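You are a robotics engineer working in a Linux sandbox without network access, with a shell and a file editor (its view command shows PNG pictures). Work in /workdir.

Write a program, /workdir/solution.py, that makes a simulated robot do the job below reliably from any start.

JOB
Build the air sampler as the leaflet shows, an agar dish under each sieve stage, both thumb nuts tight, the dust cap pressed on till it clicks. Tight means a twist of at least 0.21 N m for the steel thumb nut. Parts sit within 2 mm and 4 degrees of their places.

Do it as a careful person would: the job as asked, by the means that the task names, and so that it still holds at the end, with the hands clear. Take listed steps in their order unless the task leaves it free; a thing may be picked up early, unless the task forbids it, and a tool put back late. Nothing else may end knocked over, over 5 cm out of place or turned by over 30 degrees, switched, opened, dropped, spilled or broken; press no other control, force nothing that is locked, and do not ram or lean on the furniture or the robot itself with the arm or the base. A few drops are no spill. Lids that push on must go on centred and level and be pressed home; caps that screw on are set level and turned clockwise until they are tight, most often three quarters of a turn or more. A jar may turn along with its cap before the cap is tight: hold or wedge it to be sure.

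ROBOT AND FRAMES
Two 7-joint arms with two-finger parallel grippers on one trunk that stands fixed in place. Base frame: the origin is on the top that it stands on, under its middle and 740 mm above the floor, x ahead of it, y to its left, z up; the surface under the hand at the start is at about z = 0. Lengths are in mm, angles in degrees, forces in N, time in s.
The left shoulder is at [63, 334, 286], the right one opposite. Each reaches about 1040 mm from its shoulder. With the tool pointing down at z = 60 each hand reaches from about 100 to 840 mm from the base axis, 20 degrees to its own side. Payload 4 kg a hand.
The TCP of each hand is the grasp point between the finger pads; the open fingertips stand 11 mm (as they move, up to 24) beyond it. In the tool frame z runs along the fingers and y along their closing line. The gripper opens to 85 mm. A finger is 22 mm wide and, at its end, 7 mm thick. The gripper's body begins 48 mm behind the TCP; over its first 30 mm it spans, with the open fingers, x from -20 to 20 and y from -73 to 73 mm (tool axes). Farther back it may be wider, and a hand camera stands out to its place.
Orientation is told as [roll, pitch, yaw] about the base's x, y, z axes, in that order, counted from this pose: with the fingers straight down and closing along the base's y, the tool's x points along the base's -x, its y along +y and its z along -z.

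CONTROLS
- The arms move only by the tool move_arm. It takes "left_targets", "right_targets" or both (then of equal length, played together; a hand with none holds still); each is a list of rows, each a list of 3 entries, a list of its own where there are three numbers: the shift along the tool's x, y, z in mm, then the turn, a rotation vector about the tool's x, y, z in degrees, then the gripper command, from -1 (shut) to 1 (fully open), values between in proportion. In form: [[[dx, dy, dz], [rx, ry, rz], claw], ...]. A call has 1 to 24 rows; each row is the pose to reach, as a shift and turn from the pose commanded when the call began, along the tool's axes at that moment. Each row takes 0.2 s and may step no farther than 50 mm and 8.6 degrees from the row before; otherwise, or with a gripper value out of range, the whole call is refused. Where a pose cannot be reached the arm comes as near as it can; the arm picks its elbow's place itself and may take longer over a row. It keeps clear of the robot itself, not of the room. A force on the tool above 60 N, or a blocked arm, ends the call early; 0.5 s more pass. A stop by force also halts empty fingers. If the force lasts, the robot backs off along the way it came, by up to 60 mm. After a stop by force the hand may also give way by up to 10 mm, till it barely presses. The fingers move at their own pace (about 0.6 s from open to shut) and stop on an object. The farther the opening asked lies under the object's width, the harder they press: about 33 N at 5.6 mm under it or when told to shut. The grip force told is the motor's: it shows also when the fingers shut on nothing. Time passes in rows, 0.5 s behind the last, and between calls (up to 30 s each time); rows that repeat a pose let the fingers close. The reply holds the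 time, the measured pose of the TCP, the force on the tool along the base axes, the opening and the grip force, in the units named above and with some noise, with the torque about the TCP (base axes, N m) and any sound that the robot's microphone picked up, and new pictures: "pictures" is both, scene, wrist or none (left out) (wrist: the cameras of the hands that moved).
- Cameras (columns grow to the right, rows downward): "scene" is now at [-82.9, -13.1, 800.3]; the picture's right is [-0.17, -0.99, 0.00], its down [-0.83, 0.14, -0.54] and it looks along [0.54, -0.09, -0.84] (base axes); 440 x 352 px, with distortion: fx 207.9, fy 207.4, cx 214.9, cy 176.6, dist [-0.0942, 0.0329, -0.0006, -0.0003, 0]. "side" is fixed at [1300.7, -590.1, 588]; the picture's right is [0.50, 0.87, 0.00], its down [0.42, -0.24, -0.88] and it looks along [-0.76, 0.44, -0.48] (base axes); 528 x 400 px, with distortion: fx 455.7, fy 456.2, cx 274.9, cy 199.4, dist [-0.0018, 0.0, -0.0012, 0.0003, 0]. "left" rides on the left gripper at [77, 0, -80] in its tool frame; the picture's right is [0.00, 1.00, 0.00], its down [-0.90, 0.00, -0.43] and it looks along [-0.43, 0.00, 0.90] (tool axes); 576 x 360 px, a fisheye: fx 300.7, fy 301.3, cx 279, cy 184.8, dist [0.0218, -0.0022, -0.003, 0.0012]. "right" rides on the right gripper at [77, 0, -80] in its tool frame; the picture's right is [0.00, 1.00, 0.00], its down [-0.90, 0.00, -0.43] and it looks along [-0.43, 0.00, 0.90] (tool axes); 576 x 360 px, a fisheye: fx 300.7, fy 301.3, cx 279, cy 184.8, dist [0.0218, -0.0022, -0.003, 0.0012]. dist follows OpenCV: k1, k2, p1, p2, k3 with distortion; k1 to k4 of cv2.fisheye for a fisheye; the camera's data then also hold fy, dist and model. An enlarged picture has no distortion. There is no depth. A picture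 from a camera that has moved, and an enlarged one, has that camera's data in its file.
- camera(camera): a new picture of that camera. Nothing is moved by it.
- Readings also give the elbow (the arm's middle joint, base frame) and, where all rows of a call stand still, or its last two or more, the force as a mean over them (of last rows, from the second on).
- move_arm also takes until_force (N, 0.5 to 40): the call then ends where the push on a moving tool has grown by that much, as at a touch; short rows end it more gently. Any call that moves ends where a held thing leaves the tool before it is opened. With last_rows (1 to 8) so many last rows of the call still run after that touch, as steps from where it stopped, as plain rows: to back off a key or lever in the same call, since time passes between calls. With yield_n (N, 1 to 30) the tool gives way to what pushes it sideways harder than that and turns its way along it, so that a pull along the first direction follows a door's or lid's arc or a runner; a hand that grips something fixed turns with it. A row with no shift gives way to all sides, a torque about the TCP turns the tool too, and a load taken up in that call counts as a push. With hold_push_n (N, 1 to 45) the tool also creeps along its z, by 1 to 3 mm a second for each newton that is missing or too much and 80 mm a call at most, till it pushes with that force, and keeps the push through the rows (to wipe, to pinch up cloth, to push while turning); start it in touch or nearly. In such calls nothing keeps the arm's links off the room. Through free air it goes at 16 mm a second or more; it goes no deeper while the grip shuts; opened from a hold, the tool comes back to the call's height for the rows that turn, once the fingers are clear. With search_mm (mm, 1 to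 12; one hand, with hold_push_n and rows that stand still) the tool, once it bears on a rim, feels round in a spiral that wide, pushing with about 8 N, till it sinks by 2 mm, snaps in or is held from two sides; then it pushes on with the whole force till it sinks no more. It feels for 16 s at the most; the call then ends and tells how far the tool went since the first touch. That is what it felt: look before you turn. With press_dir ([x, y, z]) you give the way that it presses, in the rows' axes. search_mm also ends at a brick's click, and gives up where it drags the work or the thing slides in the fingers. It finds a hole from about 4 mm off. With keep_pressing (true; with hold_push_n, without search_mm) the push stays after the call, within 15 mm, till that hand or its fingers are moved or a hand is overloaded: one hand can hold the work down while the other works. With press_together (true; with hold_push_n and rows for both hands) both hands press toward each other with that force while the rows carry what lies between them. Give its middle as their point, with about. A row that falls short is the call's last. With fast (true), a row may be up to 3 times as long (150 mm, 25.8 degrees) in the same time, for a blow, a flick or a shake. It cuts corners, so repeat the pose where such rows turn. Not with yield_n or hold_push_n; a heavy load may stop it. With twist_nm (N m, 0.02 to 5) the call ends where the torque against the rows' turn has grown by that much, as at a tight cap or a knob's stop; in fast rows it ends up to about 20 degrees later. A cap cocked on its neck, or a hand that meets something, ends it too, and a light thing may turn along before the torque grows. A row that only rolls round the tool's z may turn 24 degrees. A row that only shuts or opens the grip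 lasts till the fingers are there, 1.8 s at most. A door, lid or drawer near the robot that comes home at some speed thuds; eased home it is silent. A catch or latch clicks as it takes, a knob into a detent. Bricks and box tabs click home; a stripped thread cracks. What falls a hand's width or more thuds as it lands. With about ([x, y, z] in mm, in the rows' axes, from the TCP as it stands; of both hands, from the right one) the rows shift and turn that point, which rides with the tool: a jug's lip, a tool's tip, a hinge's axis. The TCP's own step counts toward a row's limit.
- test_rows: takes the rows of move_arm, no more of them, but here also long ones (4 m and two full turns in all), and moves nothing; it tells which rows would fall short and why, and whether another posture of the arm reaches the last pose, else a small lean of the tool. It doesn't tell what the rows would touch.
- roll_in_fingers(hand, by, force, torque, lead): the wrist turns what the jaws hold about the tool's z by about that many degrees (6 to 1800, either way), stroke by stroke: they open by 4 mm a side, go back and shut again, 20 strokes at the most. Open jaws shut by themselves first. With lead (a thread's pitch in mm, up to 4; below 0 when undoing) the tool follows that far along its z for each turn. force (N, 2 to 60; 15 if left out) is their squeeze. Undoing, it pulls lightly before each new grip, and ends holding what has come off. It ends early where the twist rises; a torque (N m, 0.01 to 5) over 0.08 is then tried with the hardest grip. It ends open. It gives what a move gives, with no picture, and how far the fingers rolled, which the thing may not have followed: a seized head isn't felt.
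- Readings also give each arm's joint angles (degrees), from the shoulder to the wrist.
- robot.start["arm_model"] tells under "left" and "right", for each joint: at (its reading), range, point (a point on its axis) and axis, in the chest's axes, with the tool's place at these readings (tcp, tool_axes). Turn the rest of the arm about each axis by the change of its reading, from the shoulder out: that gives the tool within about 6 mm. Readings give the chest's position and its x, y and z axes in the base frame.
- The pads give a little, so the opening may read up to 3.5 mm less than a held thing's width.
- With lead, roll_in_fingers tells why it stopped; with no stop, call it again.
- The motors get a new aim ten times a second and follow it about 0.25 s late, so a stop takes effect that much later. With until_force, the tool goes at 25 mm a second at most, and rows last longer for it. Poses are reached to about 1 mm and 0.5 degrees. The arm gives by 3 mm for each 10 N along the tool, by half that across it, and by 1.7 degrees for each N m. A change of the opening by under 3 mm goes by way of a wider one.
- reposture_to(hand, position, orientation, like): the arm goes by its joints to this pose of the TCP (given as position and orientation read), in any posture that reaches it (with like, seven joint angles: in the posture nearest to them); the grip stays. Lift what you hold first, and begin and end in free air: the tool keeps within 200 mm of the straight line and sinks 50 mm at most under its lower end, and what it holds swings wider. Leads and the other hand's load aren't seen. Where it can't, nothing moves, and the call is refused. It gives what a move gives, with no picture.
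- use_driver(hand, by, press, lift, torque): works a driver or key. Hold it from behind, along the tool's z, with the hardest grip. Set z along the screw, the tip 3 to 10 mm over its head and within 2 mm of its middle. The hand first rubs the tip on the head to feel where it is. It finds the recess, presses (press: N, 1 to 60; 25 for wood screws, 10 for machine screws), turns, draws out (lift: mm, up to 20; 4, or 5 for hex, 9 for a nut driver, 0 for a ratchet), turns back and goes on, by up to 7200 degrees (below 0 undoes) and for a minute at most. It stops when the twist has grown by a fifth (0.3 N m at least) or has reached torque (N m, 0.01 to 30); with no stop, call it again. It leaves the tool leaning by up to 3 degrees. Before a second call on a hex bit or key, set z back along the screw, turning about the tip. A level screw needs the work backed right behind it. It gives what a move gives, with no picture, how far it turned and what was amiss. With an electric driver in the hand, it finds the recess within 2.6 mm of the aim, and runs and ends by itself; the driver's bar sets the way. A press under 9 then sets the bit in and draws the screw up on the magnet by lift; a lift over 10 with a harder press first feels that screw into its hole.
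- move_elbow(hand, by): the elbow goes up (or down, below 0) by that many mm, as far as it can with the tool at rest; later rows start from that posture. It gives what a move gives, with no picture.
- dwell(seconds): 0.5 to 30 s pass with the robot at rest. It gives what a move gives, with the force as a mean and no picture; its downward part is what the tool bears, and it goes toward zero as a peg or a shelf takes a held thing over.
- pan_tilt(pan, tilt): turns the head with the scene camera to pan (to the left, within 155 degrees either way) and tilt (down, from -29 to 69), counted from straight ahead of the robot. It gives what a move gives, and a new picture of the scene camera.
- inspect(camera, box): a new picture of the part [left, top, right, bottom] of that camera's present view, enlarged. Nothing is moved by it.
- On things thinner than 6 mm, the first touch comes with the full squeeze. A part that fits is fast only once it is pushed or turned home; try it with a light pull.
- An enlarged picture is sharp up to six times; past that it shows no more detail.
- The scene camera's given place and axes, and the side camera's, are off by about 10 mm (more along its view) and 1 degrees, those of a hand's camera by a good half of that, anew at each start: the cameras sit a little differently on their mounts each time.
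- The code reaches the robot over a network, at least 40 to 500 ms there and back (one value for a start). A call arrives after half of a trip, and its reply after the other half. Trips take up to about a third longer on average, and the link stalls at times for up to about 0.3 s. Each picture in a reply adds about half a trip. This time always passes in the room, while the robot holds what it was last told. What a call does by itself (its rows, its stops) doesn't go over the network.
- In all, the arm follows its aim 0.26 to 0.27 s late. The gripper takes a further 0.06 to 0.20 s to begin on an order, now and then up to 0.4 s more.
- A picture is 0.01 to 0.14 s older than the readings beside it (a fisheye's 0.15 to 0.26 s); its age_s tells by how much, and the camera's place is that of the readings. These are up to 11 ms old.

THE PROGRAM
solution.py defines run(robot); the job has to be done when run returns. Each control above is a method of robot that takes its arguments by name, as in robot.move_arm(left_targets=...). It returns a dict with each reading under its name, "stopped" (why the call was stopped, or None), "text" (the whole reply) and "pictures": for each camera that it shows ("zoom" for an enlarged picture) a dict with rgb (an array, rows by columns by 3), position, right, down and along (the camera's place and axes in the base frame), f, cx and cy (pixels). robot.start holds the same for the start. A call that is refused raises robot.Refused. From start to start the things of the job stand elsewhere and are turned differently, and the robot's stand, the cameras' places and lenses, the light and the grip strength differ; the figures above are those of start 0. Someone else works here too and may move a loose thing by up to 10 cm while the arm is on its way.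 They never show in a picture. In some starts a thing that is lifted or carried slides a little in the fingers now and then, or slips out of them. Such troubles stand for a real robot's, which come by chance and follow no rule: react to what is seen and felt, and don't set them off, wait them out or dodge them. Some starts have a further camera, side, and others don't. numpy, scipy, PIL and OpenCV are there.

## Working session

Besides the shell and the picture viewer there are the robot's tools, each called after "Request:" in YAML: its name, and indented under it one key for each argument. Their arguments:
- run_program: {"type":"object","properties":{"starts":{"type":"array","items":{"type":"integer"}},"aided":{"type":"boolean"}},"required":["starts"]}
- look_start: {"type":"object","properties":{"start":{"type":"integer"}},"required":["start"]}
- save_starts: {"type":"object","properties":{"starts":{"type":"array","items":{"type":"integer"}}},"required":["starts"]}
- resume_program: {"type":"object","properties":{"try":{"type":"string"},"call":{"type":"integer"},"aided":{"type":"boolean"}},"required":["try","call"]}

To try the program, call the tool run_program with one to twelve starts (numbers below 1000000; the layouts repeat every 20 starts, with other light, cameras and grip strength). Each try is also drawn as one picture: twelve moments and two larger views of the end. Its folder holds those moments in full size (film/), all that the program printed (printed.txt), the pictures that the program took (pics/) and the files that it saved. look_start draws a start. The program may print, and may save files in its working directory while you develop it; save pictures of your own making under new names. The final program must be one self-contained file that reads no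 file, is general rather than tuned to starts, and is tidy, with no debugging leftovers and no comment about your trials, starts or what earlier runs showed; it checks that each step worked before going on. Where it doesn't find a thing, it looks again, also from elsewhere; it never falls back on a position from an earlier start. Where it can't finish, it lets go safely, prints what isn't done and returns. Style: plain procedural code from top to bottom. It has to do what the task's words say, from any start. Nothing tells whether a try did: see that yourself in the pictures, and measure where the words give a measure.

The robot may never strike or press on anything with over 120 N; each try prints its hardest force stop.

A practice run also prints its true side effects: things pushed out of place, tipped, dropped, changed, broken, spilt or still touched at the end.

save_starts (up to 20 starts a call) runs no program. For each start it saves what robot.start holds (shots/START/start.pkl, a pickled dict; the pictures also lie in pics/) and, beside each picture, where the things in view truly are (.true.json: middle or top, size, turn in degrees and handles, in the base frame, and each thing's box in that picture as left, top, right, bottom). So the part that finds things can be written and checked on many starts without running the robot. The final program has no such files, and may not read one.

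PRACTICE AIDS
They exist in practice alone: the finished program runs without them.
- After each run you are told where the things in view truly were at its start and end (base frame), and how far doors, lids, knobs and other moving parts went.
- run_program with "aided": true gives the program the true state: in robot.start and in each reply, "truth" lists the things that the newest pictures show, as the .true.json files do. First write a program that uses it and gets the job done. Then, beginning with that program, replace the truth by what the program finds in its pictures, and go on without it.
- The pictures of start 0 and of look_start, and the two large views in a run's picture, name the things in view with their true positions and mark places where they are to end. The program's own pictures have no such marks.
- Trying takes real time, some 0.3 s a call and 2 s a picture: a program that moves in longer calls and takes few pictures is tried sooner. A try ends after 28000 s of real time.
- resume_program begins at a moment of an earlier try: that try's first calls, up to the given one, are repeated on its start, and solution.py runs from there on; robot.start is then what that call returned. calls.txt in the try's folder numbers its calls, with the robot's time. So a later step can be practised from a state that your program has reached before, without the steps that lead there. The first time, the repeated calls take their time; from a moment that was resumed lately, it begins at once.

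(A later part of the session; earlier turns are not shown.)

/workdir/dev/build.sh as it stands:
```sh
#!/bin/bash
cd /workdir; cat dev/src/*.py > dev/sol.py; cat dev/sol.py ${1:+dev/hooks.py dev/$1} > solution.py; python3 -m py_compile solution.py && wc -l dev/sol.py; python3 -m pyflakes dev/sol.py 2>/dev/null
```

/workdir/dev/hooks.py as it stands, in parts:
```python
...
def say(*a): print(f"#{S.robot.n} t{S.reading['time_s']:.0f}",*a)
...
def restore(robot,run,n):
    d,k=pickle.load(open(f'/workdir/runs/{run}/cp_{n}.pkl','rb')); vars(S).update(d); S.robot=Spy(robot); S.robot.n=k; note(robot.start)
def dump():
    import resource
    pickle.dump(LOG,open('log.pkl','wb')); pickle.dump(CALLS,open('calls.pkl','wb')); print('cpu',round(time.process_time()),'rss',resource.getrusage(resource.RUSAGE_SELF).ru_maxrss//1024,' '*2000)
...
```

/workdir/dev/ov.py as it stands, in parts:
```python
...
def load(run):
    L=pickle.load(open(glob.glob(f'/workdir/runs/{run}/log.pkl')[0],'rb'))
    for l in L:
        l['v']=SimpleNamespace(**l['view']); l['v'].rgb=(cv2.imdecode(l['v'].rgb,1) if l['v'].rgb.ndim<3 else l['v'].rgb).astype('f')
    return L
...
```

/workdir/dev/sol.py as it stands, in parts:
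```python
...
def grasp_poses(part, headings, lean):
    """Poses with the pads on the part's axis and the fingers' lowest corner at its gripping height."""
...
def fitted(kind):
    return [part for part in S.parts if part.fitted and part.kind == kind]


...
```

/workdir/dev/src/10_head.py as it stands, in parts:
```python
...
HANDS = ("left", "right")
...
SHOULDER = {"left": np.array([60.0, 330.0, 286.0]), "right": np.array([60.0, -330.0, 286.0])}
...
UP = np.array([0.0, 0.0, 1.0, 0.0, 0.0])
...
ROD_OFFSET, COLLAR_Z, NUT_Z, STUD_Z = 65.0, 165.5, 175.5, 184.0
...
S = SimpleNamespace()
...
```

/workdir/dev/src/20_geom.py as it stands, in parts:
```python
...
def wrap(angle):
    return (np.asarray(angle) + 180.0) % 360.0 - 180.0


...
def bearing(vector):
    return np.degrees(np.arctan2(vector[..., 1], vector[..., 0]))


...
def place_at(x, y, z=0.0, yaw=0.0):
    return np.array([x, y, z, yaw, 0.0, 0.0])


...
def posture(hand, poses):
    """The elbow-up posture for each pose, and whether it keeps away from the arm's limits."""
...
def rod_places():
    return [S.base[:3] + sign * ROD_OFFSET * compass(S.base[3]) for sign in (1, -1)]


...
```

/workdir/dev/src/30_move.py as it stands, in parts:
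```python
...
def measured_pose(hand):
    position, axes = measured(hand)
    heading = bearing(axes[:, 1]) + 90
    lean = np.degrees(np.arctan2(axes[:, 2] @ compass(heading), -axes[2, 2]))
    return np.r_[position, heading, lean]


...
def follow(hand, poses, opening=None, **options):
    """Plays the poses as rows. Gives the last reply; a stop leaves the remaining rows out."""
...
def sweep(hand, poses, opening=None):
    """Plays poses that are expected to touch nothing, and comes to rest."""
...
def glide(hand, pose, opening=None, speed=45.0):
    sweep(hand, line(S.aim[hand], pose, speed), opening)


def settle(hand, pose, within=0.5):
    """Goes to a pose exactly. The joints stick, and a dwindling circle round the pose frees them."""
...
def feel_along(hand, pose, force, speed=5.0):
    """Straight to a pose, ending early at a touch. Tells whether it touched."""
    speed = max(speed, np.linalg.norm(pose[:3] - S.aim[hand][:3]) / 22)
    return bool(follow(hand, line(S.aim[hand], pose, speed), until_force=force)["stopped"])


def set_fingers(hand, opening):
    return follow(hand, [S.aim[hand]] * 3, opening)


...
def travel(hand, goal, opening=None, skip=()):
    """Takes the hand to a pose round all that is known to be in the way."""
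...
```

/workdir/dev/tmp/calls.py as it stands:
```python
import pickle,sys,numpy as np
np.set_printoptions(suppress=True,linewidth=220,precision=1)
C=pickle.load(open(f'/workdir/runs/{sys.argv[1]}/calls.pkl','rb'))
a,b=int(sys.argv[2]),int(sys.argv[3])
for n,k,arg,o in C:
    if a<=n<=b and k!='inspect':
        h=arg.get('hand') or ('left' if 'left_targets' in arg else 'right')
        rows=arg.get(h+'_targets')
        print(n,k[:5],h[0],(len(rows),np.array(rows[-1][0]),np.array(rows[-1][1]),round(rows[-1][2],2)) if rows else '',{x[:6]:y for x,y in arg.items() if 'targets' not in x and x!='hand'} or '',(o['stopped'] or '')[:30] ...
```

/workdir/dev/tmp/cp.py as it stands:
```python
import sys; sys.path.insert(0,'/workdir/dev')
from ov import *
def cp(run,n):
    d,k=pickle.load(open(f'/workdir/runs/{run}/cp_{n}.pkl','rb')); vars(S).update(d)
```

```bash
cd /workdir; for r in 39 47 50 41 55; do echo == $r $(grep picked runs/018_start$r/printed.txt | tail -1 | sed 's/.* f /grip /'); grep -E "roll_in|top nut|thread " runs/018_start$r/printed.txt | sed -E "s/ +/ /g; s/roll_in_fingers \{[^}]*\}//; s/the twist at the wrist rose to the//; s/ F \[.*\] w/ w/" | cut -c1-150 | head -14 | tail -$([ $r = 41 -o $r = 55 ] && echo 14 || echo 14) | grep -v "top nut" ; done; python3 dev/tmp/calls.py 018_start55 375 383 j | sed -E 's/array//g; s/ +/ /g' | cut -c1-250; python3 dev/tmp/calls.py 018_start41 505 508 j | sed -E 's/array//g; s/ +/ /g' | cut -c1-250
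```

```text
== 39 grip 41.8
#325 t883 thread True off [ 0.26 -0.84 6.1 ]
#359 t970 thread True off [ 0.06 -0.38 7. ]
 #367 t1053.8  stop: p [515.0, -185.6, 204.7] w 41.2 {'fingers rolled': 930.0, 'strokes': 6}
 #368 t1113.4  stop: p [514.9, -185.3, 201.8] w 41.2 {'fingers rolled': 720.0, 'strokes': 5}
 #369 t1153.2  stop:  torque asked for p [515.0, -184.7, 199.9] w 40.7 {'fingers rolled': 295.0, 'strokes': 4}
 #378 t1243.2  stop: p [384.4, -185.0, 206.8] w 41.1 {'fingers rolled': 950.0, 'strokes': 6}
 #379 t1304.7  stop: p [385.1, -185.0, 204.4] w 41.1 {'fingers rolled': 720.0, 'strokes': 5}
 #380 t1343.9  stop:  torque asked for p [384.9, -185.0, 203.9] w 41.1 {'fingers rolled': 295.0, 'strokes': 4}
 #389 t1398.0  stop:  torque asked for p [514.8, -184.7, 202.4] w 41.2 {'fingers rolled': 326.0, 'strokes': 4}
== 47 grip 26.6
#416 t1220 thread True off [-0.67 0.38 7.3 ]
#452 t1308 thread True off [0.33 0.8 7. ]
 #459 t1361.0  stop: the grip shut on nothing p [205.1, 101.0, 209.6] w 0.1 {'stops so far': 1, 'fingers rolled': 299.0, 'strokes': 3}
 #469 t1404.6  stop: the grip shut on nothing p [199.0, 94.8, 208.0] w 0.2 {'stops so far': 1, 'fingers rolled': 122.0, 'strokes': 2}
 #475 t1482.2  stop: p [193.0, 115.2, 212.0] w 41.0 {'stops so far': 1, 'fingers rolled': 611.0, 'strokes': 5}
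 #476 t1548.0  stop: p [188.9, 116.3, 213.2] w 41.0 {'stops so far': 1, 'fingers rolled': 703.0, 'strokes': 5}
 #477 t1587.3  stop: the grip shut on nothing p [185.8, 114.6, 215.3] w 0.0 {'stops so far': 1, 'fingers rolled': 358.0, 'strokes': 3}
 #487 t1672.2  stop: the grip shut on nothing p [201.8, 91.2, 204.1] w 0.1 {'stops so far': 1, 'fingers rolled': 317.0, 'strokes': 6}
 #497 t1731.6  stop:  torque asked for p [190.2, 107.5, 203.4] w 41.4 {'stops so far': 1, 'fingers rolled': 118.0, 'strokes': 5}
 #506 t1809.2  stop: p [184.9, -14.6, 207.0] w 42.0 {'stops so far': 1, 'fingers rolled': 690.0, 'strokes': 5}
 #507 t1869.4  stop: p [184.9, -14.8, 205.1] w 41.6 {'stops so far': 1, 'fingers rolled': 492.0, 'strokes': 4}
== 50 grip 29.7
#321 t810 thread True off [ 0.92 -1.32 7.29]
#341 t857 thread True off [ 1.11 -0.58 7.19]
 #347 t932.4  stop: p [515.0, -185.5, 206.7] w 41.0 {'fingers rolled': 930.0, 'strokes': 6}
 #348 t992.3  stop: p [515.2, -185.4, 204.8] w 41.0 {'fingers rolled': 720.0, 'strokes': 5}
 #349 t1052.0  stop:  torque asked for p [515.3, -185.6, 203.8] w 41.7 {'fingers rolled': 377.0, 'strokes': 7}
 #358 t1138.5  stop: p [384.5, -185.6, 206.7] w 42.0 {'fingers rolled': 950.0, 'strokes': 6}
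 #359 t1199.7  stop: p [384.9, -185.1, 204.4] w 42.0 {'fingers rolled': 720.0, 'strokes': 5}
 #360 t1240.0  stop:  torque asked for p [385.1, -184.7, 204.4] w 42.3 {'fingers rolled': 295.0, 'strokes': 4}
 #370 t1300.3  stop:  torque asked for p [515.2, -185.4, 203.1] w 41.8 {'fingers rolled': 222.0, 'strokes': 5}
== 41 grip 21.3
#454 t1188 thread True off [-1.21 1.47 7. ]
#472 t1227 thread True off [-1.34 2.04 7.42]
 #478 t1301.0  stop: p [185.1, 115.2, 206.2] w 41.9 {'fingers rolled': 910.0, 'strokes': 6}
 #479 t1373.6  stop: p [184.9, 114.9, 203.5] w 41.9 {'fingers rolled': 900.0, 'strokes': 6}
 #480 t1422.2  stop:  torque asked for p [184.0, 116.0, 202.8] w 41.5 {'fingers rolled': 296.0, 'strokes': 6}
 #490 t1505.1  stop: p [184.8, -15.0, 207.0] w 42.0 {'fingers rolled': 880.0, 'strokes': 6}
 #491 t1577.1  stop: p [184.6, -15.1, 205.2] w 42.0 {'fingers rolled': 900.0, 'strokes': 6}
 #492 t1621.5  stop:  torque asked for p [184.9, -15.0, 204.4] w 42.0 {'fingers rolled': 182.0, 'strokes': 5}
 #501 t1711.0  stop: p [187.0, 115.1, 201.9] w 42.6 {'fingers rolled': 606.0, 'strokes': 7}
 #502 t1770.1  stop: p [185.0, 115.3, 201.4] w 41.9 {'fingers rolled': 369.0, 'strokes': 8}
 #503 t1842.1  stop: p [185.4, 114.7, 199.9] w 42.3 {'fingers rolled': 424.0, 'strokes': 9}
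 #504 t1911.8  stop: p [185.5, 114.7, 199.6] w 41.1 {'fingers rolled': 638.0, 'strokes': 8}
== 55 grip 21.7
#314 t786 thread True off [-0.85 1.2 6.3 ]
#350 t868 thread True off [-0.78 1.37 6.22]
 #356 t944.9  stop: p [515.1, -185.3, 205.3] w 42.0 {'fingers rolled': 930.0, 'strokes': 6}
 #357 t1004.5  stop: p [514.7, -185.4, 203.4] w 42.0 {'fingers rolled': 720.0, 'strokes': 5}
 #358 t1043.9  stop:  torque asked for p [514.8, -184.9, 202.0] w 42.5 {'fingers rolled': 321.0, 'strokes': 4}
 #367 t1133.1  stop: p [384.4, -185.1, 204.4] w 41.1 {'fingers rolled': 950.0, 'strokes': 6}
 #368 t1193.9  stop: p [385.3, -185.5, 201.4] w 41.1 {'fingers rolled': 720.0, 'strokes': 5}
 #369 t1233.2  stop:  torque asked for p [384.9, -185.5, 199.8] w 41.1 {'fingers rolled': 295.0, 'strokes': 4}
 #378 t1285.8  stop:  torque asked for p [513.9, -185.4, 203.1] w 41.3 {'fingers rolled': 178.0, 'strokes': 4}
375 move_ r (8, ([118.4, 54.1, 11.9]), ([-0. , 0.2, 6.3]), -0.01) [514.9, -184.6, 227.2] [0.3, 0.2, -161.9] F [0.3, -0.9, 0.1] 41.3 [43.3, 29.8, 40.1, 88.1, -19.7, 69.2, 18.1]
376 move_ r (3, ([-0.1, -0.1, 9.9]), ([ 0.1, -0.1, 0.1]), -0.01) [514.3, -183.9, 217.0] [0.2, -0.2, -162.4] F [0.7, 0.1, 0.5] 41.3 [43.0, 30.6, 39.7, 88.7, -20.3, 68.2, 18.1]
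377 move_ r (6, ([ 0.1, 0.1, 14.9]), ([ 0. , 0.1, -0. ]), -0.01) {'until_': 7.0} [514.7, -184.7, 203.0] [0.1, -0.2, -162.4] F [-0.5, -0.3, 0.9] 41.3 [42.5, 31.5, 39.1, 90.2, -20.9, 66.0, 18.7]
378 roll_ r {'by': 1800, 'torque': 0.32, 'lead': 1.25} the twist at the wrist rose to [513.9, -185.4, 203.1] [-0.1, -0.2, 11.1] F [-0.5, 0.4, 0.2] 41.3 [59.4, 46.7, 77.9, 91.3, -46.2, 80.1, -145.8]
379 move_ r (5, ([ -0.1, -0.1, -32. ]), ([-0.1, -0. , 0. ]), -0.03) [515.0, -186.7, 236.0] [-0.1, -0.2, 11.1] F [-0.3, 0.1, -0.9] 41.3 [59.5, 44.4, 79.2, 87.8, -43.7, 83.9, -147.6]
380 move_ r (21, ([-0.2, 1.4, -0. ]), ([ 0.3, 0.1, 154.5]), -0.03) [512.4, -185.7, 234.8] [0.2, -0.3, -36.4] F [0.0, 0.0, 1.0] 41.3 [56.2, 73.1, 118.6, 88.4, -71.9, 117.5, -175.3]
381 move_ r (24, ([-0.9, 2.4, 7.4]), ([ 0.4, -0.1, 125.8]), -0.01) [512.1, -188.0, 245.6] [0.3, -0.3, -36.3] F [-0.1, 0.3, 0.4] 41.3 [55.8, 71.8, 118.9, 87.4, -71.1, 117.9, -175.4]
382 move_ r (22, ([ 0.3, 4.4, 18.2]), ([ 0.5, -0.2, 125.9]), -0.01) [511.2, -189.0, 245.4] [0.3, -0.3, -36.3] F [0.0, 1.0, 0.5] 41.3 [55.9, 71.8, 118.9, 87.7, -70.9, 117.9, -175.1]
383 move_ r (22, ([ 0.1, 5.7, 18. ]), ([ 0.5, -0.2, 125.9]), -0.01) [511.3, -190.2, 244.3] [0.3, -0.3, -36.3] F [-0.3, -0.5, 0.2] 41.3 [55.8, 71.8, 118.8, 87.8, -70.9, 117.8, -174.9]
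505 roll_ r {'by': 1800, 'torque': 0.32, 'lead': 1.25} [186.2, 117.4, 200.1] [0.6, -0.9, 55.8] F [0.6, 0.1, -0.2] 41.1 [103.8, 30.9, 46.0, 94.4, -24.8, 64.2, -175.4]
506 move_ r (5, ([ -0.5, 0.3, -32. ]), ([ 0.6, -0. , -0. ]), -0.03) [186.3, 117.2, 232.0] [0.0, -0.8, 55.8] F [-0.5, -0.3, -0.4] 41.1 [106.6, 29.9, 50.5, 90.9, -24.1, 69.9, -176.1]
507 move_ r (24, ([ 1.7, 0.3, -48. ]), ([ 1.2, 0.2, 157.6]), -0.03) [187.3, 117.4, 280.2] [0.1, -0.8, 39.9] F [0.2, 0.2, -0.1] 41.1 [118.8, 42.5, 85.5, 85.4, -42.5, 89.6, -175.3]
508 move_ r (24, ([ 3.9, 0.3, 52.6]), ([ 1.1, 0.2, 145.5]), -0.01) [187.4, 117.3, 280.1] [0.1, -0.7, 40.0] F [0.9, -0.4, -0.4] 41.1 [118.7, 42.4, 85.3, 85.3, -42.4, 89.7, -175.3]
```

```bash
cd /workdir; python3 dev/tmp/calls.py 018_start47 453 478 j | sed -E 's/array//g; s/ +/ /g' | cut -c1-230; sed -n '/#459/,/#498/p' runs/018_start47/printed.txt | grep -v -E "settle|move_elbow|roll_in|until_force': 7" | cut -c1-200; grep -c . runs/018_start47/calls.txt; python3 - <<'E'
import pickle
C=pickle.load(open('/workdir/runs/018_start47/calls.pkl','rb'))
for n,k,a,o in C:
    if 'stops so far' in o: print(n,k,{x:y for x,y in a.items() if 'targets' not in x},o['stopped'],o['left_position'],o['left_elbow'],o['right_elbow']); break
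E
```

```text
453 move_ r (3, ([0., 0., 0.]), ([ 0., 0., -0.]), -0.02) [185.7, -15.6, 209.2] [0.0, 0.1, 138.3] F [0.4, 0.6, -1.1] 41.5 [-56.2, -37.7, -89.3, 112.4, -39.7, 72.8, -60.9]
454 move_ r (5, ([ 0.1, 0. , -38. ]), ([0., 0., 0.]), -0.02) [186.4, -15.3, 246.4] [0.0, 0.1, 138.3] F [0.9, 0.0, -0.4] 41.5 [-53.9, -35.5, -85.5, 107.9, -36.3, 78.0, -63.8]
455 move_ r (20, ([-87.6, -95.8, 11.7]), ([ 0.1, -0.1, -116.2]), -0.01) [182.9, 114.8, 235.2] [0.1, -0.4, -105.4] F [0.0, -0.1, 0.4] 41.5 [-75.4, -32.6, -126.9, 87.5, -26.5, 73.7, 26.4]
456 move_ r {'by': 34.463701423640146} [182.9, 114.3, 234.7] [0.1, -0.4, -105.5] F [0.5, 0.8, 0.9] 41.5 [-105.4, -24.5, -175.5, 88.9, -1.9, 67.1, 4.8]
457 move_ r (4, ([ 0.1, 0.4, 10.2]), ([0. , 0.1, 0.1]), -0.01) [183.7, 114.7, 224.4] [0.0, 0.1, -105.4] F [-0.4, -0.2, 0.2] 41.5 [-101.2, -25.1, -169.0, 90.2, -5.1, 65.1, 7.8]
458 move_ r (6, ([ 0. , 0.1, 14.9]), ([-0., -0., 0.]), -0.01) {'until_': 7.0} [184.0, 114.4, 209.3] [0.0, 0.1, -105.4] F [0.5, 0.2, 0.4] 41.5 [-93.3, -27.1, -157.2, 91.5, -11.4, 63.6, 13.5]
459 roll_ r {'by': 1800, 'torque': 0.32, 'lead': 1.25} the grip shut on nothing [205.1, 101.0, 209.6] [0.4, -1.8, -43.2] F [0.2, -0.6, 0.4] 0.1 [-95.5, -26.5, -158.0, 92.3, -8.7, 63.3, 76.2]
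460 move_ r (5, ([ -1. , 0.2, -32. ]), ([ 0.4, -0. , -0. ]), -1.0) stopped in row 2 (right hand): [205.1, 100.9, 212.6] [0.4, -1.8, -43.1] F [0.4, -0.8, 0.1] 0.1 [-95.3, -26.4, -157.6, 92.0, -8.8, 63.8, 76.4]
461 move_ r (3, ([0., 0., 0.]), ([ 0.4, -0. , -0. ]), -0.76) [205.3, 100.9, 212.6] [0.4, -1.8, -43.1] F [0.6, 0.9, -1.1] 10.1 [-94.7, -26.5, -156.7, 91.9, -9.3, 64.0, 76.8]
462 move_ r (7, ([ -0., -0., -45.]), ([0., 0., 0.]), -0.76) [204.2, 101.3, 256.8] [0.0, -2.1, -43.1] F [0.2, 0.2, 0.7] 10.1 [-88.3, -25.8, -146.8, 86.3, -12.3, 72.7, 79.5]
463 move_ r (14, ([24.4, -4.2, 21.7]), ([ 1.1, 1.8, 62.5]), -0.01) [182.8, 114.6, 235.1] [-0.2, 0.1, -105.5] F [0.5, -0.2, 0.3] 42.2 [-78.5, -30.4, -132.8, 88.2, -23.2, 71.5, 23.6]
464 move_ r {'by': 21.385862678496892} [183.3, 114.5, 234.8] [-0.1, 0.1, -105.6] F [0.2, 0.5, 0.4] 42.2 [-91.9, -25.8, -155.0, 88.7, -11.7, 67.9, 13.6]
465 move_ r (4, ([ 0.1, 0.4, 10.1]), ([-0.1, -0. , 0. ]), -0.01) [183.2, 114.3, 225.1] [-0.2, 0.1, -105.5] F [0.0, -0.2, -0.3] 42.2 [-88.6, -27.2, -149.8, 89.7, -14.6, 67.0, 16.2]
466 move_ r (14, ([0.1, 0.2, 0.1]), ([-0.1, -0. , 0. ]), -0.01) [184.7, 115.3, 225.1] [-0.2, 0.1, -105.5] F [-0.6, 0.0, 0.4] 42.2 [-88.4, -27.4, -149.3, 89.5, -14.9, 67.2, 16.6]
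467 move_ r (14, ([-0.2, -0.1, 0.1]), ([-0., -0., 0.]), -0.01) [184.4, 114.9, 224.7] [-0.2, 0.1, -105.5] F [1.5, -0.9, 0.4] 42.2 [-88.1, -27.4, -148.9, 89.6, -15.2, 67.1, 16.8]
468 move_ r (7, ([-0.1, -0. , 15. ]), ([-0., -0., 0.]), -0.01) {'until_': 7.0} [184.1, 114.6, 209.7] [-0.2, 0.1, -105.5] F [0.9, 0.3, -0.1] 42.2 [-88.0, -28.4, -148.7, 91.2, -16.0, 64.8, 17.5]
469 roll_ r {'by': 1800, 'torque': 0.32, 'lead': 1.25} the grip shut on nothing [199.0, 94.8, 208.0] [-0.8, -1.3, -47.3] F [0.6, -0.1, 0.1] 0.2 [-94.7, -26.4, -156.5, 93.0, -10.3, 64.1, 73.4]
470 move_ r (5, ([ -0.7, -0.4, -32. ]), ([-0.8, -0. , 0. ]), -1.0) stopped in row 3 (right hand): [198.3, 96.1, 220.9] [0.2, -0.8, -47.2] F [-1.2, -0.9, 12.2] 0.2 [-92.7, -25.3, -154.1, 92.5, -11.0, 64.9, 74.0]
471 move_ r (17, ([ 23.1, 2.2, -14.1]), ([ 0.6, 0.6, 58.4]), -0.01) [184.5, 113.2, 225.6] [0.0, -0.6, -105.8] F [0.1, -0.3, -0.4] 41.7 [-81.2, -30.2, -137.1, 88.8, -21.2, 70.1, 21.9]
472 move_ r (6, ([ 1.2, -0.9, -9.1]), ([-0. , 0.6, -0.2]), -0.01) [184.0, 114.7, 235.7] [0.4, 0.0, -105.8] F [-0.3, 0.3, -0.5] 41.7 [-80.3, -29.4, -136.5, 88.1, -20.6, 70.7, 21.2]
473 move_ r (4, ([-0. , -0. , 10.5]), ([ 0.2, 0. , -0.1]), -0.01) [184.0, 115.1, 225.5] [-0.1, -0.1, -105.3] F [-0.1, -0.3, 0.5] 41.7 [-80.9, -30.2, -136.8, 88.9, -21.6, 69.6, 22.6]
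474 move_ r (7, ([-0.1, 0.1, 15.3]), ([-0. , 0. , 0.1]), -0.01) {'until_': 7.0} [183.2, 114.5, 210.5] [-0.1, -0.1, -105.2] F [0.5, 0.4, -0.3] 41.7 [-80.8, -31.1, -136.9, 90.7, -22.5, 67.4, 23.4]
475 roll_ r {'by': 1800, 'torque': 0.32, 'lead': 1.25} [193.0, 115.2, 212.0] [0.4, -0.7, 3.8] F [-0.1, -0.4, -0.3] 41.0 [-97.2, -26.5, -162.0, 91.2, -8.4, 63.0, 120.9]
476 roll_ r {'by': 1800, 'torque': 0.32, 'lead': 1.25} [188.9, 116.3, 213.2] [0.3, -1.0, 21.4] F [0.6, 0.0, 0.6] 41.0 [-97.5, -26.1, -163.4, 91.4, -7.6, 62.7, 137.3]
477 roll_ r {'by': 1800, 'torque': 0.32, 'lead': 1.25} the grip shut on nothing [185.8, 114.6, 215.3] [0.5, -1.1, 23.5] F [0.8, -0.6, 0.7] 0.0 [-94.9, -25.8, -160.0, 91.9, -9.2, 62.8, 140.6]
478 move_ r (5, ([ -0.6, 0.3, -32. ]), ([ 0.5, -0. , -0. ]), -1.0) [185.8, 114.4, 246.1] [0.1, -0.9, 23.5] F [0.2, -0.2, -0.4] 0.0 [-89.1, -25.4, -151.2, 87.9, -12.2, 69.2, 143.2]
   #460 t1362.0 move_arm {} stop: stopped in row 2 (right hand): the held thing left the tool; the commanded  p [205.1, 100.9, 212.6] F [0.4, -0.8, 0.1] T [0.02, 0.04, -0.01] w 0.1 {'stops so far': 1}
the right arm was stopped: stopped in row 2 (right hand): the held thing left the tool; the commanded pose is now the measured one
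#460 t1362 CHECKPOINT RECOVER
   #470 t1405.8 move_arm {} stop: stopped in row 3 (right hand): the held thing left the tool; the commanded  p [198.3, 96.1, 220.9] F [-1.2, -0.9, 12.2] T [0.08, 0.06, 0.04] w 0.2 {'stops so far': 1}
the right arm was stopped: stopped in row 3 (right hand): the held thing left the tool; the commanded pose is now the measured one
#470 t1406 CHECKPOINT RECOVER
the right hand fell short of its goal
#471 t1410 CHECKPOINT RECOVER
   #482 t1602.8 move_arm {'until_force': 3.0} stop: stopped in row 20 (right hand): the force on the tool changed by as much as p [183.8, 114.1, 215.0] F [-0.3, -0.6, 1.6] T [-0.03, 0.02, 0.01] w 0.0 
#483 t1604 top nut [184.02 114.64 175.76] clicked False
the nut is not tight on the yoke
#483 t1604 CHECKPOINT RECOVER
   #492 t1685.9 move_arm {'until_force': 3.0} stop: stopped in row 15 (right hand): the force on the tool changed by as much as p [184.5, 114.2, 214.8] F [-0.4, -0.4, 0.2] T [-0.01, 0.02, -0.04] w 0.1
#493 t1688 top nut [184.02 114.64 175.56] clicked False
the nut is not tight on the yoke
#493 t1688 CHECKPOINT RECOVER
   #501 t1741.6 move_arm {'until_force': 3.0} stop: stopped in row 14 (right hand): the force on the tool changed by as much as p [184.2, 115.4, 214.6] F [-0.1, -0.3, 1.0] T [-0.02, 0.03, -0.02] w 0.1
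#502 t1743 top nut [184.02 114.64 175.36] clicked False
   #515 t2066.5 move_arm {'until_force': 3.0} stop: stopped in row 19 (right hand): the force on the tool changed by as much as p [186.2, -15.6, 215.0] F [0.8, 0.1, 1.4] T [0.01, 0.02, 0.02] w 0.0 {'s
#516 t2068 top nut [185.39 -14.94 175.76] clicked False
   #525 t2131.6 move_arm {'until_force': 3.0} stop: stopped in row 14 (right hand): the force on the tool changed by as much as p [183.9, 114.3, 214.8] F [0.1, -0.4, 0.7] T [-0.03, 0.0, 0.0] w 0.1 {'s
#526 t2133 top nut [184.02 114.64 175.56] clicked False
#527 t2137 APPROACH cap right [367. 149.  27.  60.   0.] open 40 skew 0 merit 40.8
#528 t2137 stock right [367. 149.] 125 16 missing 
#530 t2142 locate cap True [367.01 148.68   0.     0.  ] sup 0.69 true- [-0.01  0.32  0.    0.  ]
#534 t2150 picked [-1.08  0.   26.2 ] w 23.5 f 26.6
#536 t2154 load [-1.18  0.23 26.19] up [ 0.1 -0.2] sup 0.53 true- [ 0.06  0.25 -0.1   0.  ]
   #540 t2168.5 move_arm {'until_force': 17.0} stop: stopped in row 21 (right hand): the force on the tool changed by as much as p [185.5, 51.2, 203.6] F [-1.6, -1.0, 0.7] T [0.01, -0.01, -0.01] w 22.
#540 t2168 pressed True True off [ 0.34  0.96 -1.59]
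#543 t2172 locate cap True [184.91  48.93 179.    49.9 ] sup 0.71 true- [0.09 0.07 0.   0.  ]
#543 t2172 CHECKPOINT cap
#543 t2172 CHECKPOINT RECOVER
#545 t2179 END
cpu 324 rss 408                                                                                                                                                                                         
545
415 move_arm {'hold_push_n': 4.0, 'twist_nm': 0.15} stopped in row 6 (right hand): the arm was blocked (arm near the robot's body); the commanded pose is now the measured one [247.6, 553.0, 416.4] [19.3, 334.4, 704.6] [-63.5, -63.4, 587.6]
```

```bash
cd /workdir/dev/tmp; cat > q7.py <<'E'
from cp import *
from scipy.spatial.transform import Rotation
import sys
for d in sorted(glob.glob('runs/018_*')):
    C=pickle.load(open(d+'/calls.pkl','rb')); out=[]; 
    for h in HANDS:
        J=[];E=[];N=[]
        for n,k,a,o in C:
            if k=='inspect' or not(a.get('hand')==h or h+'_targets' in a): continue
            S.reading=o; p=measured_pose(h); arm=posture(h,p)
            J.append(o[h+'_joint angles']); E.append(np.linalg.norm(arm.elbow-o[h+'_elbow'])); N.append((n,k[:6],p.round(),arm.joints.round()))
        J=np.array(J);E=np.array(E)
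        if len(J)>3:
            out.append(f"{h} n{len(J)} |j3| med {np.median(abs(J[:,2])):.0f} max {abs(J[:,2]).max():.0f} >80: {(abs(J[:,2])>80).sum()} elbow off med {np.median(E):.0f} max {E.max():.0f} >150: {(E>150).sum()}")
            if d.endswith('47') and h=='right':
                big=np.flatnonzero(abs(J[:,2])>80); i0=[i for i in big if i-1 not in big]
                print('flips at',[N[i][0] for i in i0])
                for i in range(i0[-1]-7,i0[-1]+3): print(N[i],J[i].round(),E[i].round())
    print(d[9:],' | '.join(out))
import pickle; st=pickle.load(open(glob.glob('shots/*/start.pkl')[0],'rb')); print([j['range'] for j in st['arm_model']['right']['joints']] if 'joints' in st['arm_model']['right'] else st['arm_model']['right'])
E
python3 q7.py | sed -E 's/array//g; s/ +/ /g' | cut -c1-400
```

```text
start37 right n89 |j3| med 6 max 63 >80: 0 elbow off med 20 max 141 >150: 0
start39 right n340 |j3| med 11 max 98 >80: 2 elbow off med 32 max 281 >150: 4
start41 left n73 |j3| med 17 max 53 >80: 0 elbow off med 27 max 270 >150: 4 | right n332 |j3| med 15 max 106 >80: 12 elbow off med 39 max 345 >150: 14
start42 right n151 |j3| med 13 max 63 >80: 0 elbow off med 37 max 144 >150: 0
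start43 right n49 |j3| med 8 max 57 >80: 0 elbow off med 27 max 127 >150: 0
start46 right n137 |j3| med 16 max 60 >80: 0 elbow off med 51 max 128 >150: 0
flips at [16, 74]
(35, 'move_e', ([ -36., -444., 339., 210., -0.]), ([-130., -23., -0., 118., -0., 85., -20.])) [-95. -26. 18. 118. 8. 87. -39.] 114.0
(37, 'move_a', ([ 299., -382., 343., -15., 25.]), ([-10., -28., -0., 124., 2., 59., -6.])) [-38. -29. -12. 124. -12. 61. 15.] 93.0
(39, 'move_a', ([ 618., -108., 344., 15., 25.]), ([ 24., 22., 0., 77., 4., 56., -10.])) [ -2. 28. -42. 76. 30. 61. -28.] 92.0
(41, 'move_a', ([ 619., -386., 344., -15., 25.]), ([ -3., 17., -0., 84., 6., 54., -15.])) [-27. 21. -34. 83. 23. 57. -27.] 66.0
(43, 'move_a', ([ 836., -128., 315., 15., 40.]), ([14., 44., 0., 53., -0., 43., 1.])) [ 0. 48. -36. 52. 37. 48. -18.] 85.0
(45, 'move_a', ([ 835., -361., 315., -15., 40.]), ([ 2., 41., 0., 59., 16., 43., -25.])) [ -9. 43. -25. 58. 40. 48. -38.] 62.0
(47, 'move_a', ([ 246., -551., 421., -50., 0.]), ([-50., -3., -0., 89., 0., 94., -0.])) [-68. -3. -17. 88. -1. 94. 2.] 1.0
(74, 'move_a', ([260., 141., 244., 20., -0.]), ([ 67., 30., 0., 77., -0., 73., -47.])) [ -81. -47. -107. 76. -44. 88. -12.] 198.0
(75, 'move_a', ([260., 139., 145., 20., -0.]), ([ 67., 36., 0., 87., -0., 57., -47.])) [ -80. -53. -111. 86. -50. 77. -6.] 218.0
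(76, 'move_e', ([260., 139., 146., 20., -0.]), ([ 67., 36., 0., 87., -0., 57., -47.])) [-100. -38. -154. 87. -19. 60. -29.] 77.0
start47 left n91 |j3| med 27 max 164 >80: 27 elbow off med 52 max 250 >150: 8 | right n350 |j3| med 148 max 176 >80: 326 elbow off med 85 max 338 >150: 22
start48 right n116 |j3| med 8 max 61 >80: 0 elbow off med 23 max 131 >150: 0
start50 right n315 |j3| med 13 max 97 >80: 2 elbow off med 28 max 278 >150: 4
start53 left n107 |j3| med 17 max 62 >80: 0 elbow off med 50 max 306 >150: 6 | right n44 |j3| med 16 max 55 >80: 0 elbow off med 33 max 262 >150: 4
start55 right n305 |j3| med 11 max 120 >80: 13 elbow off med 36 max 384 >150: 18
start58 left n195 |j3| med 20 max 67 >80: 0 elbow off med 52 max 386 >150: 5 | right n54 |j3| med 16 max 73 >80: 0 elbow off med 40 max 161 >150: 1
{'at': [93.79, -23.02, 61.56, 98.57, 20.17, 92.7, 146.73], 'range': [[-175.0, 175.0], [-126.0, 126.0], [-175.0, 175.0], [2.0, 145.0], [-175.0, 175.0], [-117.0, 117.0], [-175.0, 175.0]], 'point': [[60.0, -330.0, -128.3], [65.4, -329.6, 0.0], [77.2, -411.3, 193.7], [79.2, -488.4, 389.5], [249.9, -369.3, 401.5], [338.3, -311.1, 406.5], [338.2, -311.0, 239.0]], 'axis': [[0.0, 0.0, 1.0], [-0.9978, -0.0
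```

```bash
cd /workdir; grep CHECKPOINT runs/018_start39/printed.txt | tail -5; grep CHECKPOINT runs/018_start41/printed.txt | grep nut; cat > dev/t_7.py <<'E'
def run(robot):
    try:
        d=[(r,n) for r,n in (('018_start39',361),('018_start41',474)) if abs(pickle.load(open(f'/workdir/runs/{r}/cp_{n}.pkl','rb'))[0]['reading']['right_position'][0]-robot.start['right_position'][0])<3][0]
        restore(robot,*d); hand=S.builder; nut=fitted('nut')[0]
        out=bearing(nut.place[:3]-SHOULDER[hand])
        pose=grasp_poses(SimpleNamespace(kind='nut',place=place_at(*rod_places()[0][:2],NUT_Z+1.5)),[out+75],0)[0]
        travel(hand,pose+30*UP,40.); settle(hand,pose+22*UP,0.8); feel_along(hand,pose,7.,3.)
        H=np.array([0,0,0,1.,0]); total=0
        def show(r): say(total,r['stopped'] and r['stopped'][:90],r[hand+'_position'],'F',r[hand+'_contact_force'],'T',r[hand+'_torque'],r[hand+'_gripper_width'],r[hand+'_gripper_force'],'el',np.linalg.norm(posture(hand,pose).elbow-r[hand+'_elbow']).round(),r[hand+'_orientation'][2])
        for k in range(11):
            set_fingers(hand,0.); r=follow(hand,pose-np.linspace(0,150,8)[:,None]*H,twist_nm=0.12); total+=150; show(r)
            set_fingers(hand,38.); sweep(hand,np.linspace(S.aim[hand],S.aim[hand]*[1,1,1,0,1]+H*(S.aim[hand][3]+wrap(pose[3]-75-S.aim[hand][3])+75),8)); glide(hand,pose)
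        for k in range(4):
            set_fingers(hand,0.)
            for a in range(10,151,10):
                r=follow(hand,[pose-(a-5)*H,pose-a*H]); total+=10
                if abs(r[hand+'_torque'][2])>0.05 or a==150: show(r)
                if abs(r[hand+'_torque'][2])>0.33: break
            else:
                set_fingers(hand,38.); glide(hand,pose); continue
            break
        for tw,pace in((0.27,4),(0.27,7.5)):
            set_fingers(hand,38.); glide(hand,pose); set_fingers(hand,0.)
            show(follow(hand,pose-np.arange(0,60,pace)[:,None]*H,twist_nm=tw)); say('turned',wrap(pose[3]-measured_pose(hand)[3]))
    except Exception: traceback.print_exc(file=__import__('sys').stdout)
    say('END'); dump()
E
dev/build.sh t_7.py
```

```text
#308 t839 CHECKPOINT yoke
#327 t886 CHECKPOINT nut
#361 t973 CHECKPOINT nut
#427 t1492 CHECKPOINT cap
#427 t1492 CHECKPOINT RECOVER
#456 t1191 CHECKPOINT nut
#474 t1230 CHECKPOINT nut
1679 dev/sol.py
```

Request:
resume_program:
  try: "018_start39"
  call: 361
  aided: true

```text
start 39: the program ran to its end; ended at 974 s after 2 calls; force stops 0; side effects: none; picture: runs/019_start39/film.png
truly, at the start (base frame, mm): agar dish middle [734.0, -51.0, 7.0], turned -42.0 degrees; blue sieve stage middle [183.0, -209.0, 13.0], turned 81.0 degrees; agar dish middle [739.0, -357.0, 7.0], turned 148.0 degrees; green sieve stage middle [95.0, -233.0, 13.0], turned 111.0 degrees; agar dish middle [548.0, -300.0, 7.0], turned 129.0 degrees; yellow sieve stage middle [247.0, 22.0, 13.0], turned 18.0 degrees; agar dish middle [758.0, -279.0, 7.0], turned 159.0 degrees; orange sieve stage middle [216.0, -379.0, 13.0], turned 80.0 degrees; agar dish middle [416.0, -357.0, 7.0], turned 107.0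 degrees; red sieve stage middle [285.0, -139.0, 13.0], turned -149.0 degrees; inlet cone middle [532.0, -53.0, 28.0], turned -38.0 degrees; black yoke middle [646.0, -180.0, 5.0], turned 25.0 degrees; steel thumb nut middle [656.0, -283.0, 8.0], turned 68.0 degrees; steel thumb nut middle [812.0, -64.0, 8.0], turned -128.0 degrees; white dust cap middle [859.0, -267.0, 8.0], turned 59.0 degrees; sampler leaflet middle [524.0, 185.0, 133.0], turned -8.0 degrees
truly, at the end (base frame, mm): agar dish middle [450.0, -185.0, 79.0], turned -21.0 degrees; blue sieve stage middle [450.0, -185.0, 43.0], turned 83.0 degrees; agar dish middle [450.0, -184.0, 121.0], turned -172.0 degrees; green sieve stage middle [450.0, -185.0, 64.0], turned 97.0 degrees; agar dish middle [449.0, -185.0, 37.0], turned 168.0 degrees; yellow sieve stage middle [450.0, -185.0, 85.0], turned -2.0 degrees; agar dish middle [450.0, -184.0, 100.0], turned 179.0 degrees; orange sieve stage middle [450.0, -185.0, 106.0], turned 138.0 degrees; agar dish middle [450.0, -185.0, 58.0], turned 148.0 degrees; red sieve stage middle [450.0, -185.0, 127.0], turned -149.0 degrees; inlet cone middle [450.0, -185.0, 163.0], turned -29.0 degrees; black yoke middle [451.0, -185.0, 171.0], turned 0.0 degrees; steel thumb nut middle [515.0, -185.0, 190.0], turned -19.0 degrees; steel thumb nut middle [385.0, -185.0, 190.0], turned 126.0 degrees; white dust cap middle [859.0, -267.0, 8.0], turned 59.0 degrees; sampler leaflet middle [524.0, 185.0, 133.0], turned -8.0 degrees
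Traceback (most recent call last):
  File "solution.py", line 1781, in run
    travel(hand,pose+30*UP,40.); settle(hand,pose+22*UP,0.8); feel_along(hand,pose,7.,3.)
    ~~~~~~^^^^^^^^^^^^^^^^^^^^^
  File "solution.py", line 522, in travel
    sweep(hand, path, opening)
    ~~~~~^^^^^^^^^^^^^^^^^^^^^
  File "solution.py", line 425, in sweep
    raise Setback(f"the {hand} hand fell short of its goal")
<run_path>.Setback: the right hand fell short of its goal
#363 t974 END
cpu 2 rss 97
```

```bash
cd /workdir; python3 dev/tmp/calls.py 019_start39 361 383 j | sed -E 's/array//g; s/ +/ /g' | cut -c1-250;  python3 dev/tmp/calls.py 018_start39 359 364 j | sed -E 's/array//g; s/ +/ /g' | cut -c1-250; head -5 runs/019_start39/calls.txt;  sed -n '358,366p' runs/018_start39/calls.txt
```

```text
362 move_ r (21, ([ 7. , -114.3, 0.4]), ([ -0.1, -0.3, -159. ]), -0.06) [500.0, -183.5, 252.4] [0.3, -0.3, -106.5] F [0.1, -1.0, -0.6] 39.7 [11.4, 24.2, -10.6, 86.4, 5.1, 69.8, 50.7]
363 move_ r (7, ([ 2.9, 13.9, 13.1]), ([ -0. , 0. , -19.4]), -0.06) [513.4, -188.4, 239.8] [0.0, -0.4, -87.6] F [0.1, 0.0, -0.1] 39.7 [7.9, 26.7, -14.6, 85.3, 7.3, 68.9, 68.7]
359 move_ r (24, ([ 0., -0., -11.]), ([-0.1, -0. , 0. ]), -1.0) {'until_': 4.0} stopped in row 7 (right hand): [384.8, -183.6, 210.0] [0.1, 0.0, 94.6] F [0.5, 3.4, -0.2] 28.1 [38.3, 13.2, 17.3, 111.3, -4.7, 56.2, -104.2]
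360 move_ r (3, ([0., 0., 0.]), ([ 0.1, -0. , -0. ]), -0.01) [385.3, -186.3, 209.8] [-0.4, 0.0, 94.1] F [-0.1, -0.6, -0.4] 41.7 [38.3, 12.8, 17.5, 111.8, -4.5, 55.6, -104.5]
361 move_ r (5, ([ -0., 0., -38.]), ([0., 0., 0.]), -0.01) [386.7, -186.0, 245.9] [-0.4, 0.0, 94.1] F [-1.3, -0.8, -0.4] 41.7 [38.6, 10.2, 17.6, 107.5, -3.4, 62.4, -105.6]
362 move_ r (19, ([ 10.1, -128.5, 13.9]), ([ -0.1, -0.2, -103.3]), -0.01) [513.3, -186.5, 234.2] [0.3, -0.1, -162.5] F [0.8, -0.3, 0.9] 41.7 [17.4, 26.2, -0.4, 86.2, 0.5, 67.7, -0.4]
363 move_ r (4, ([ 0.6, -0.3, 10.2]), ([ 0.1, 0. , -0.1]), -0.01) [513.6, -187.4, 223.4] [0.3, -0.1, -162.5] F [0.6, 0.4, 0.3] 41.7 [17.2, 26.8, -0.4, 87.4, 0.5, 66.0, -0.3]
364 move_ r (14, ([ 0.4, -0.4, -0. ]), ([ 0.1, 0. , -0. ]), -0.01) [514.1, -185.7, 224.6] [0.3, -0.1, -162.5] F [-0.1, -0.6, 0.0] 41.7 [17.4, 26.8, -0.4, 87.1, 0.5, 66.2, -0.5]
1 8.0 s reposture_to
2 16.1 s reposture_to
3 17.7 s pan_tilt
4 18.1 s inspect
5 22.6 s move_arm
358 967.6 s move_arm
359 969.8 s move_arm
360 971.2 s move_arm
361 973.0 s move_arm
362 977.7 s move_arm
363 979.3 s move_arm
364 982.9 s move_arm
365 986.5 s move_arm
366 988.7 s move_arm
```

```bash
cd /workdir; sed -i 's/S.robot.n=k; note(robot.start)/S.robot.n=k; note(robot.start); [take_aim_from_reading(h) for h in HANDS]/' dev/hooks.py; dev/build.sh t_7.py
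```

```text
1679 dev/sol.py
```

Request:
resume_program:
  try: "018_start39"
  call: 361
  aided: true

```text
start 39: the program ran to its end; ended at 1185 s after 111 calls; force stops 0; side effects: as nut0 is still touched; picture: runs/020_start39/film.png
truly, at the start (base frame, mm): agar dish middle [734.0, -51.0, 7.0], turned -42.0 degrees; blue sieve stage middle [183.0, -209.0, 13.0], turned 81.0 degrees; agar dish middle [739.0, -357.0, 7.0], turned 148.0 degrees; green sieve stage middle [95.0, -233.0, 13.0], turned 111.0 degrees; agar dish middle [548.0, -300.0, 7.0], turned 129.0 degrees; yellow sieve stage middle [247.0, 22.0, 13.0], turned 18.0 degrees; agar dish middle [758.0, -279.0, 7.0], turned 159.0 degrees; orange sieve stage middle [216.0, -379.0, 13.0], turned 80.0 degrees; agar dish middle [416.0, -357.0, 7.0], turned 107.0 degrees; red sieve stage middle [285.0, -139.0, 13.0], turned -149.0 degrees; inlet cone middle [532.0, -53.0, 28.0], turned -38.0 degrees; black yoke middle [646.0, -180.0, 5.0], turned 25.0 degrees; steel thumb nut middle [656.0, -283.0, 8.0], turned 68.0 degrees; steel thumb nut middle [812.0, -64.0, 8.0], turned -128.0 degrees; white dust cap middle [859.0, -267.0, 8.0], turned 59.0 degrees; sampler leaflet middle [524.0, 185.0, 133.0], turned -8.0 degrees
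truly, at the end (base frame, mm): blue sieve stage middle [450.0, -185.0, 43.0], turned 83.0 degrees; green sieve stage middle [450.0, -185.0, 64.0], turned 97.0 degrees; yellow sieve stage middle [450.0, -185.0, 85.0], turned -2.0 degrees; orange sieve stage middle [450.0, -185.0, 106.0], turned 138.0 degrees; red sieve stage middle [450.0, -185.0, 127.0], turned -149.0 degrees; inlet cone middle [450.0, -185.0, 163.0], turned -29.0 degrees; black yoke middle [451.0, -185.0, 171.0], turned 0.0 degrees; steel thumb nut middle [515.0, -185.0, 183.0], turned 164.0 degrees; steel thumb nut middle [385.0, -185.0, 190.0], turned 126.0 degrees; white dust cap middle [859.0, -267.0, 8.0], turned 59.0 degrees; sampler leaflet middle [524.0, 185.0, 133.0], turned -8.0 degrees
6
#468 t1179 turned 4.266696588495677
   #472 t1184.5 move_arm {'twist_nm': 0.27} stop: stopped in row 3 (right hand): the torque grew by the amount asked; the com p [515.1, -184.6, 203.9] F [0.0, -1.9, 1.3] T [0.03, 0.09, -0.22] w 26.8 
#472 t1184 1980 stopped in row 3 (right hand): the torque grew by the amount asked; the commanded pose is  [515.1, -184.6, 203.9] F [0.0, -1.9, 1.3] T [0.03, 0.09, -0.22] 26.8 41.1 el 102.0 -91.3
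#472 t1184 turned 3.9670456539915904
#472 t1184 END
cpu 2 rss 99
```

```bash
cd /workdir; grep -v "^   #" runs/020_start39/printed.txt | sed -E 's/ +/ /g' | cut -c1-230
```

```text
#368 t989 settle err [0.12 1.23 0.63 0.13 0.3 ]
#371 t997 150 None [515.6, -186.2, 203.5] F [1.1, -6.0, -0.5] T [0.02, 0.02, 0.0] 27.2 41.4 el 223.0 122.3
#376 t1008 300 None [515.6, -186.1, 204.3] F [1.0, -2.6, 2.1] T [0.09, -0.05, 0.03] 27.0 42.2 el 221.0 122.4
#381 t1019 450 None [515.0, -185.1, 204.0] F [1.7, -2.5, 0.5] T [-0.02, -0.17, 0.02] 26.8 42.3 el 225.0 122.3
#386 t1030 600 None [515.2, -185.4, 203.8] F [-2.3, -5.4, -0.3] T [0.01, 0.09, -0.01] 26.8 41.7 el 225.0 122.4
#391 t1041 750 None [515.6, -185.8, 203.1] F [4.2, -4.0, -0.2] T [0.08, -0.06, 0.03] 26.5 41.6 el 223.0 122.4
#396 t1052 900 None [515.5, -186.0, 204.4] F [4.2, -4.2, 0.3] T [-0.09, 0.12, 0.02] 27.0 41.9 el 223.0 122.3
#401 t1063 1050 None [515.6, -186.1, 203.5] F [3.8, -3.4, 0.4] T [0.09, -0.18, 0.03] 26.5 41.6 el 223.0 122.6
#406 t1075 1200 None [515.7, -185.9, 203.3] F [1.4, -5.3, -0.3] T [0.01, -0.08, 0.02] 26.8 41.9 el 223.0 122.1
#411 t1086 1350 None [515.5, -185.6, 203.9] F [0.8, -5.4, 0.1] T [-0.01, -0.28, 0.06] 27.5 41.6 el 220.0 122.5
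#416 t1097 1500 None [515.7, -186.4, 203.9] F [-0.2, -1.7, -0.3] T [0.0, -0.17, 0.03] 27.3 41.5 el 223.0 122.6
#421 t1108 1650 None [515.6, -186.0, 203.0] F [2.1, -1.9, -0.7] T [-0.01, -0.2, 0.03] 26.9 41.9 el 222.0 122.7
#440 t1134 1800 None [515.3, -185.4, 203.9] F [2.9, -3.4, 0.5] T [0.01, 0.04, 0.01] 27.0 41.7 el 16.0 122.6
#458 t1160 1950 None [515.8, -186.1, 202.6] F [2.3, -4.6, -0.7] T [-0.01, -0.28, -0.01] 26.8 42.1 el 14.0 122.5
#463 t1171 1970 None [515.4, -184.1, 204.5] F [3.2, 2.1, 2.2] T [0.06, 0.07, 0.12] 26.8 42.1 el 91.0 -107.2
#464 t1172 1980 None [515.3, -184.4, 204.5] F [1.4, 0.3, 1.9] T [0.02, 0.01, 0.4] 26.9 41.8 el 87.0 -117.0
#468 t1179 1980 stopped in row 4 (right hand): the torque grew by the amount asked; the commanded pose is [515.1, -184.0, 203.4] F [1.5, -0.2, -0.2] T [0.05, -0.09, -0.1] 27.6 41.7 el 102.0 -91.6
#468 t1179 turned 4.266696588495677
#472 t1184 1980 stopped in row 3 (right hand): the torque grew by the amount asked; the commanded pose is [515.1, -184.6, 203.9] F [0.0, -1.9, 1.3] T [0.03, 0.09, -0.22] 26.8 41.1 el 102.0 -91.3
#472 t1184 turned 3.9670456539915904
#472 t1184 END
cpu 2 rss 99 
```

```bash
cd /workdir; grep -E "APPROACH|CHECKPOINT|leaflet|cannot|needs|free spot" runs/018_start53/printed.txt | sed -E 's/ +/ /g' | cut -c1-120 | uniq | head -18;  grep -E "APPROACH|CHECKPOINT|leaflet|cannot|needs|free spot|picked" runs/018_start58/printed.txt | sed -E 's/ +/ /g' | cut -c1-120 | uniq | sed -n '1,2p;/CHECKPOINT cone/,$p' | head -22
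```

```text
#4 t18 leaflet [-114. -162. 102.5]
#35 t125 leaflet [-114. -162. 102.5]
#165 t680 CHECKPOINT prepared
#168 t698 APPROACH dish left [ 304. -178. 30. 330. 0.] open 51 skew 0 merit 38.9
#182 t724 CHECKPOINT dish
#183 t730 APPROACH blue left [ 320. -344. 26. 290. 8.] open 70 skew 0 merit 40.9
#197 t763 APPROACH blue left [ 24. -124. 24. 270. 0.] open 70 skew 0 merit 22.2
#213 t799 CHECKPOINT blue
#214 t805 APPROACH dish left [134. -4. 30. 220. 0.] open 51 skew 0 merit 23.9
#230 t837 CHECKPOINT dish
the green cannot be reached
#230 t837 CHECKPOINT RECOVER
the green cannot be reached
#230 t837 CHECKPOINT RECOVER
the green cannot be reached
#230 t837 CHECKPOINT RECOVER
the green cannot be reached
#230 t837 CHECKPOINT RECOVER
#4 t17 leaflet [-114. -84. 95.]
#29 t100 leaflet [-114. -84. 95.]
#288 t808 CHECKPOINT cone
#292 t824 APPROACH yoke right [126. 135. 25. 115. 0.] open 50 skew 0 merit 39.0
#300 t841 picked [-0.72 0. 25.9 ] w 34.0 f 35.9
#308 t868 APPROACH yoke left [375. 1. 25. 226. 0.] open 50 skew 0 merit 35.8
#315 t881 picked [ 0.46 0. 24.8 ] w 34.2 f 36.2
#322 t898 CHECKPOINT yoke
the nut cannot be reached
#322 t898 CHECKPOINT RECOVER
the nut cannot be reached
#322 t898 CHECKPOINT RECOVER
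#327 t933 APPROACH nut right [ 5. 192. 28. 140. 8.] open 44 skew 0 merit 31.1
#334 t946 picked [-3.69 0. 27.86] w 28.1 f 36.0
there is no free spot on the bench
#334 t946 CHECKPOINT RECOVER
there is no free spot on the bench
#334 t946 CHECKPOINT RECOVER
there is no free spot on the bench
#334 t946 CHECKPOINT RECOVER
there is no free spot on the bench
#334 t946 CHECKPOINT RECOVER
```

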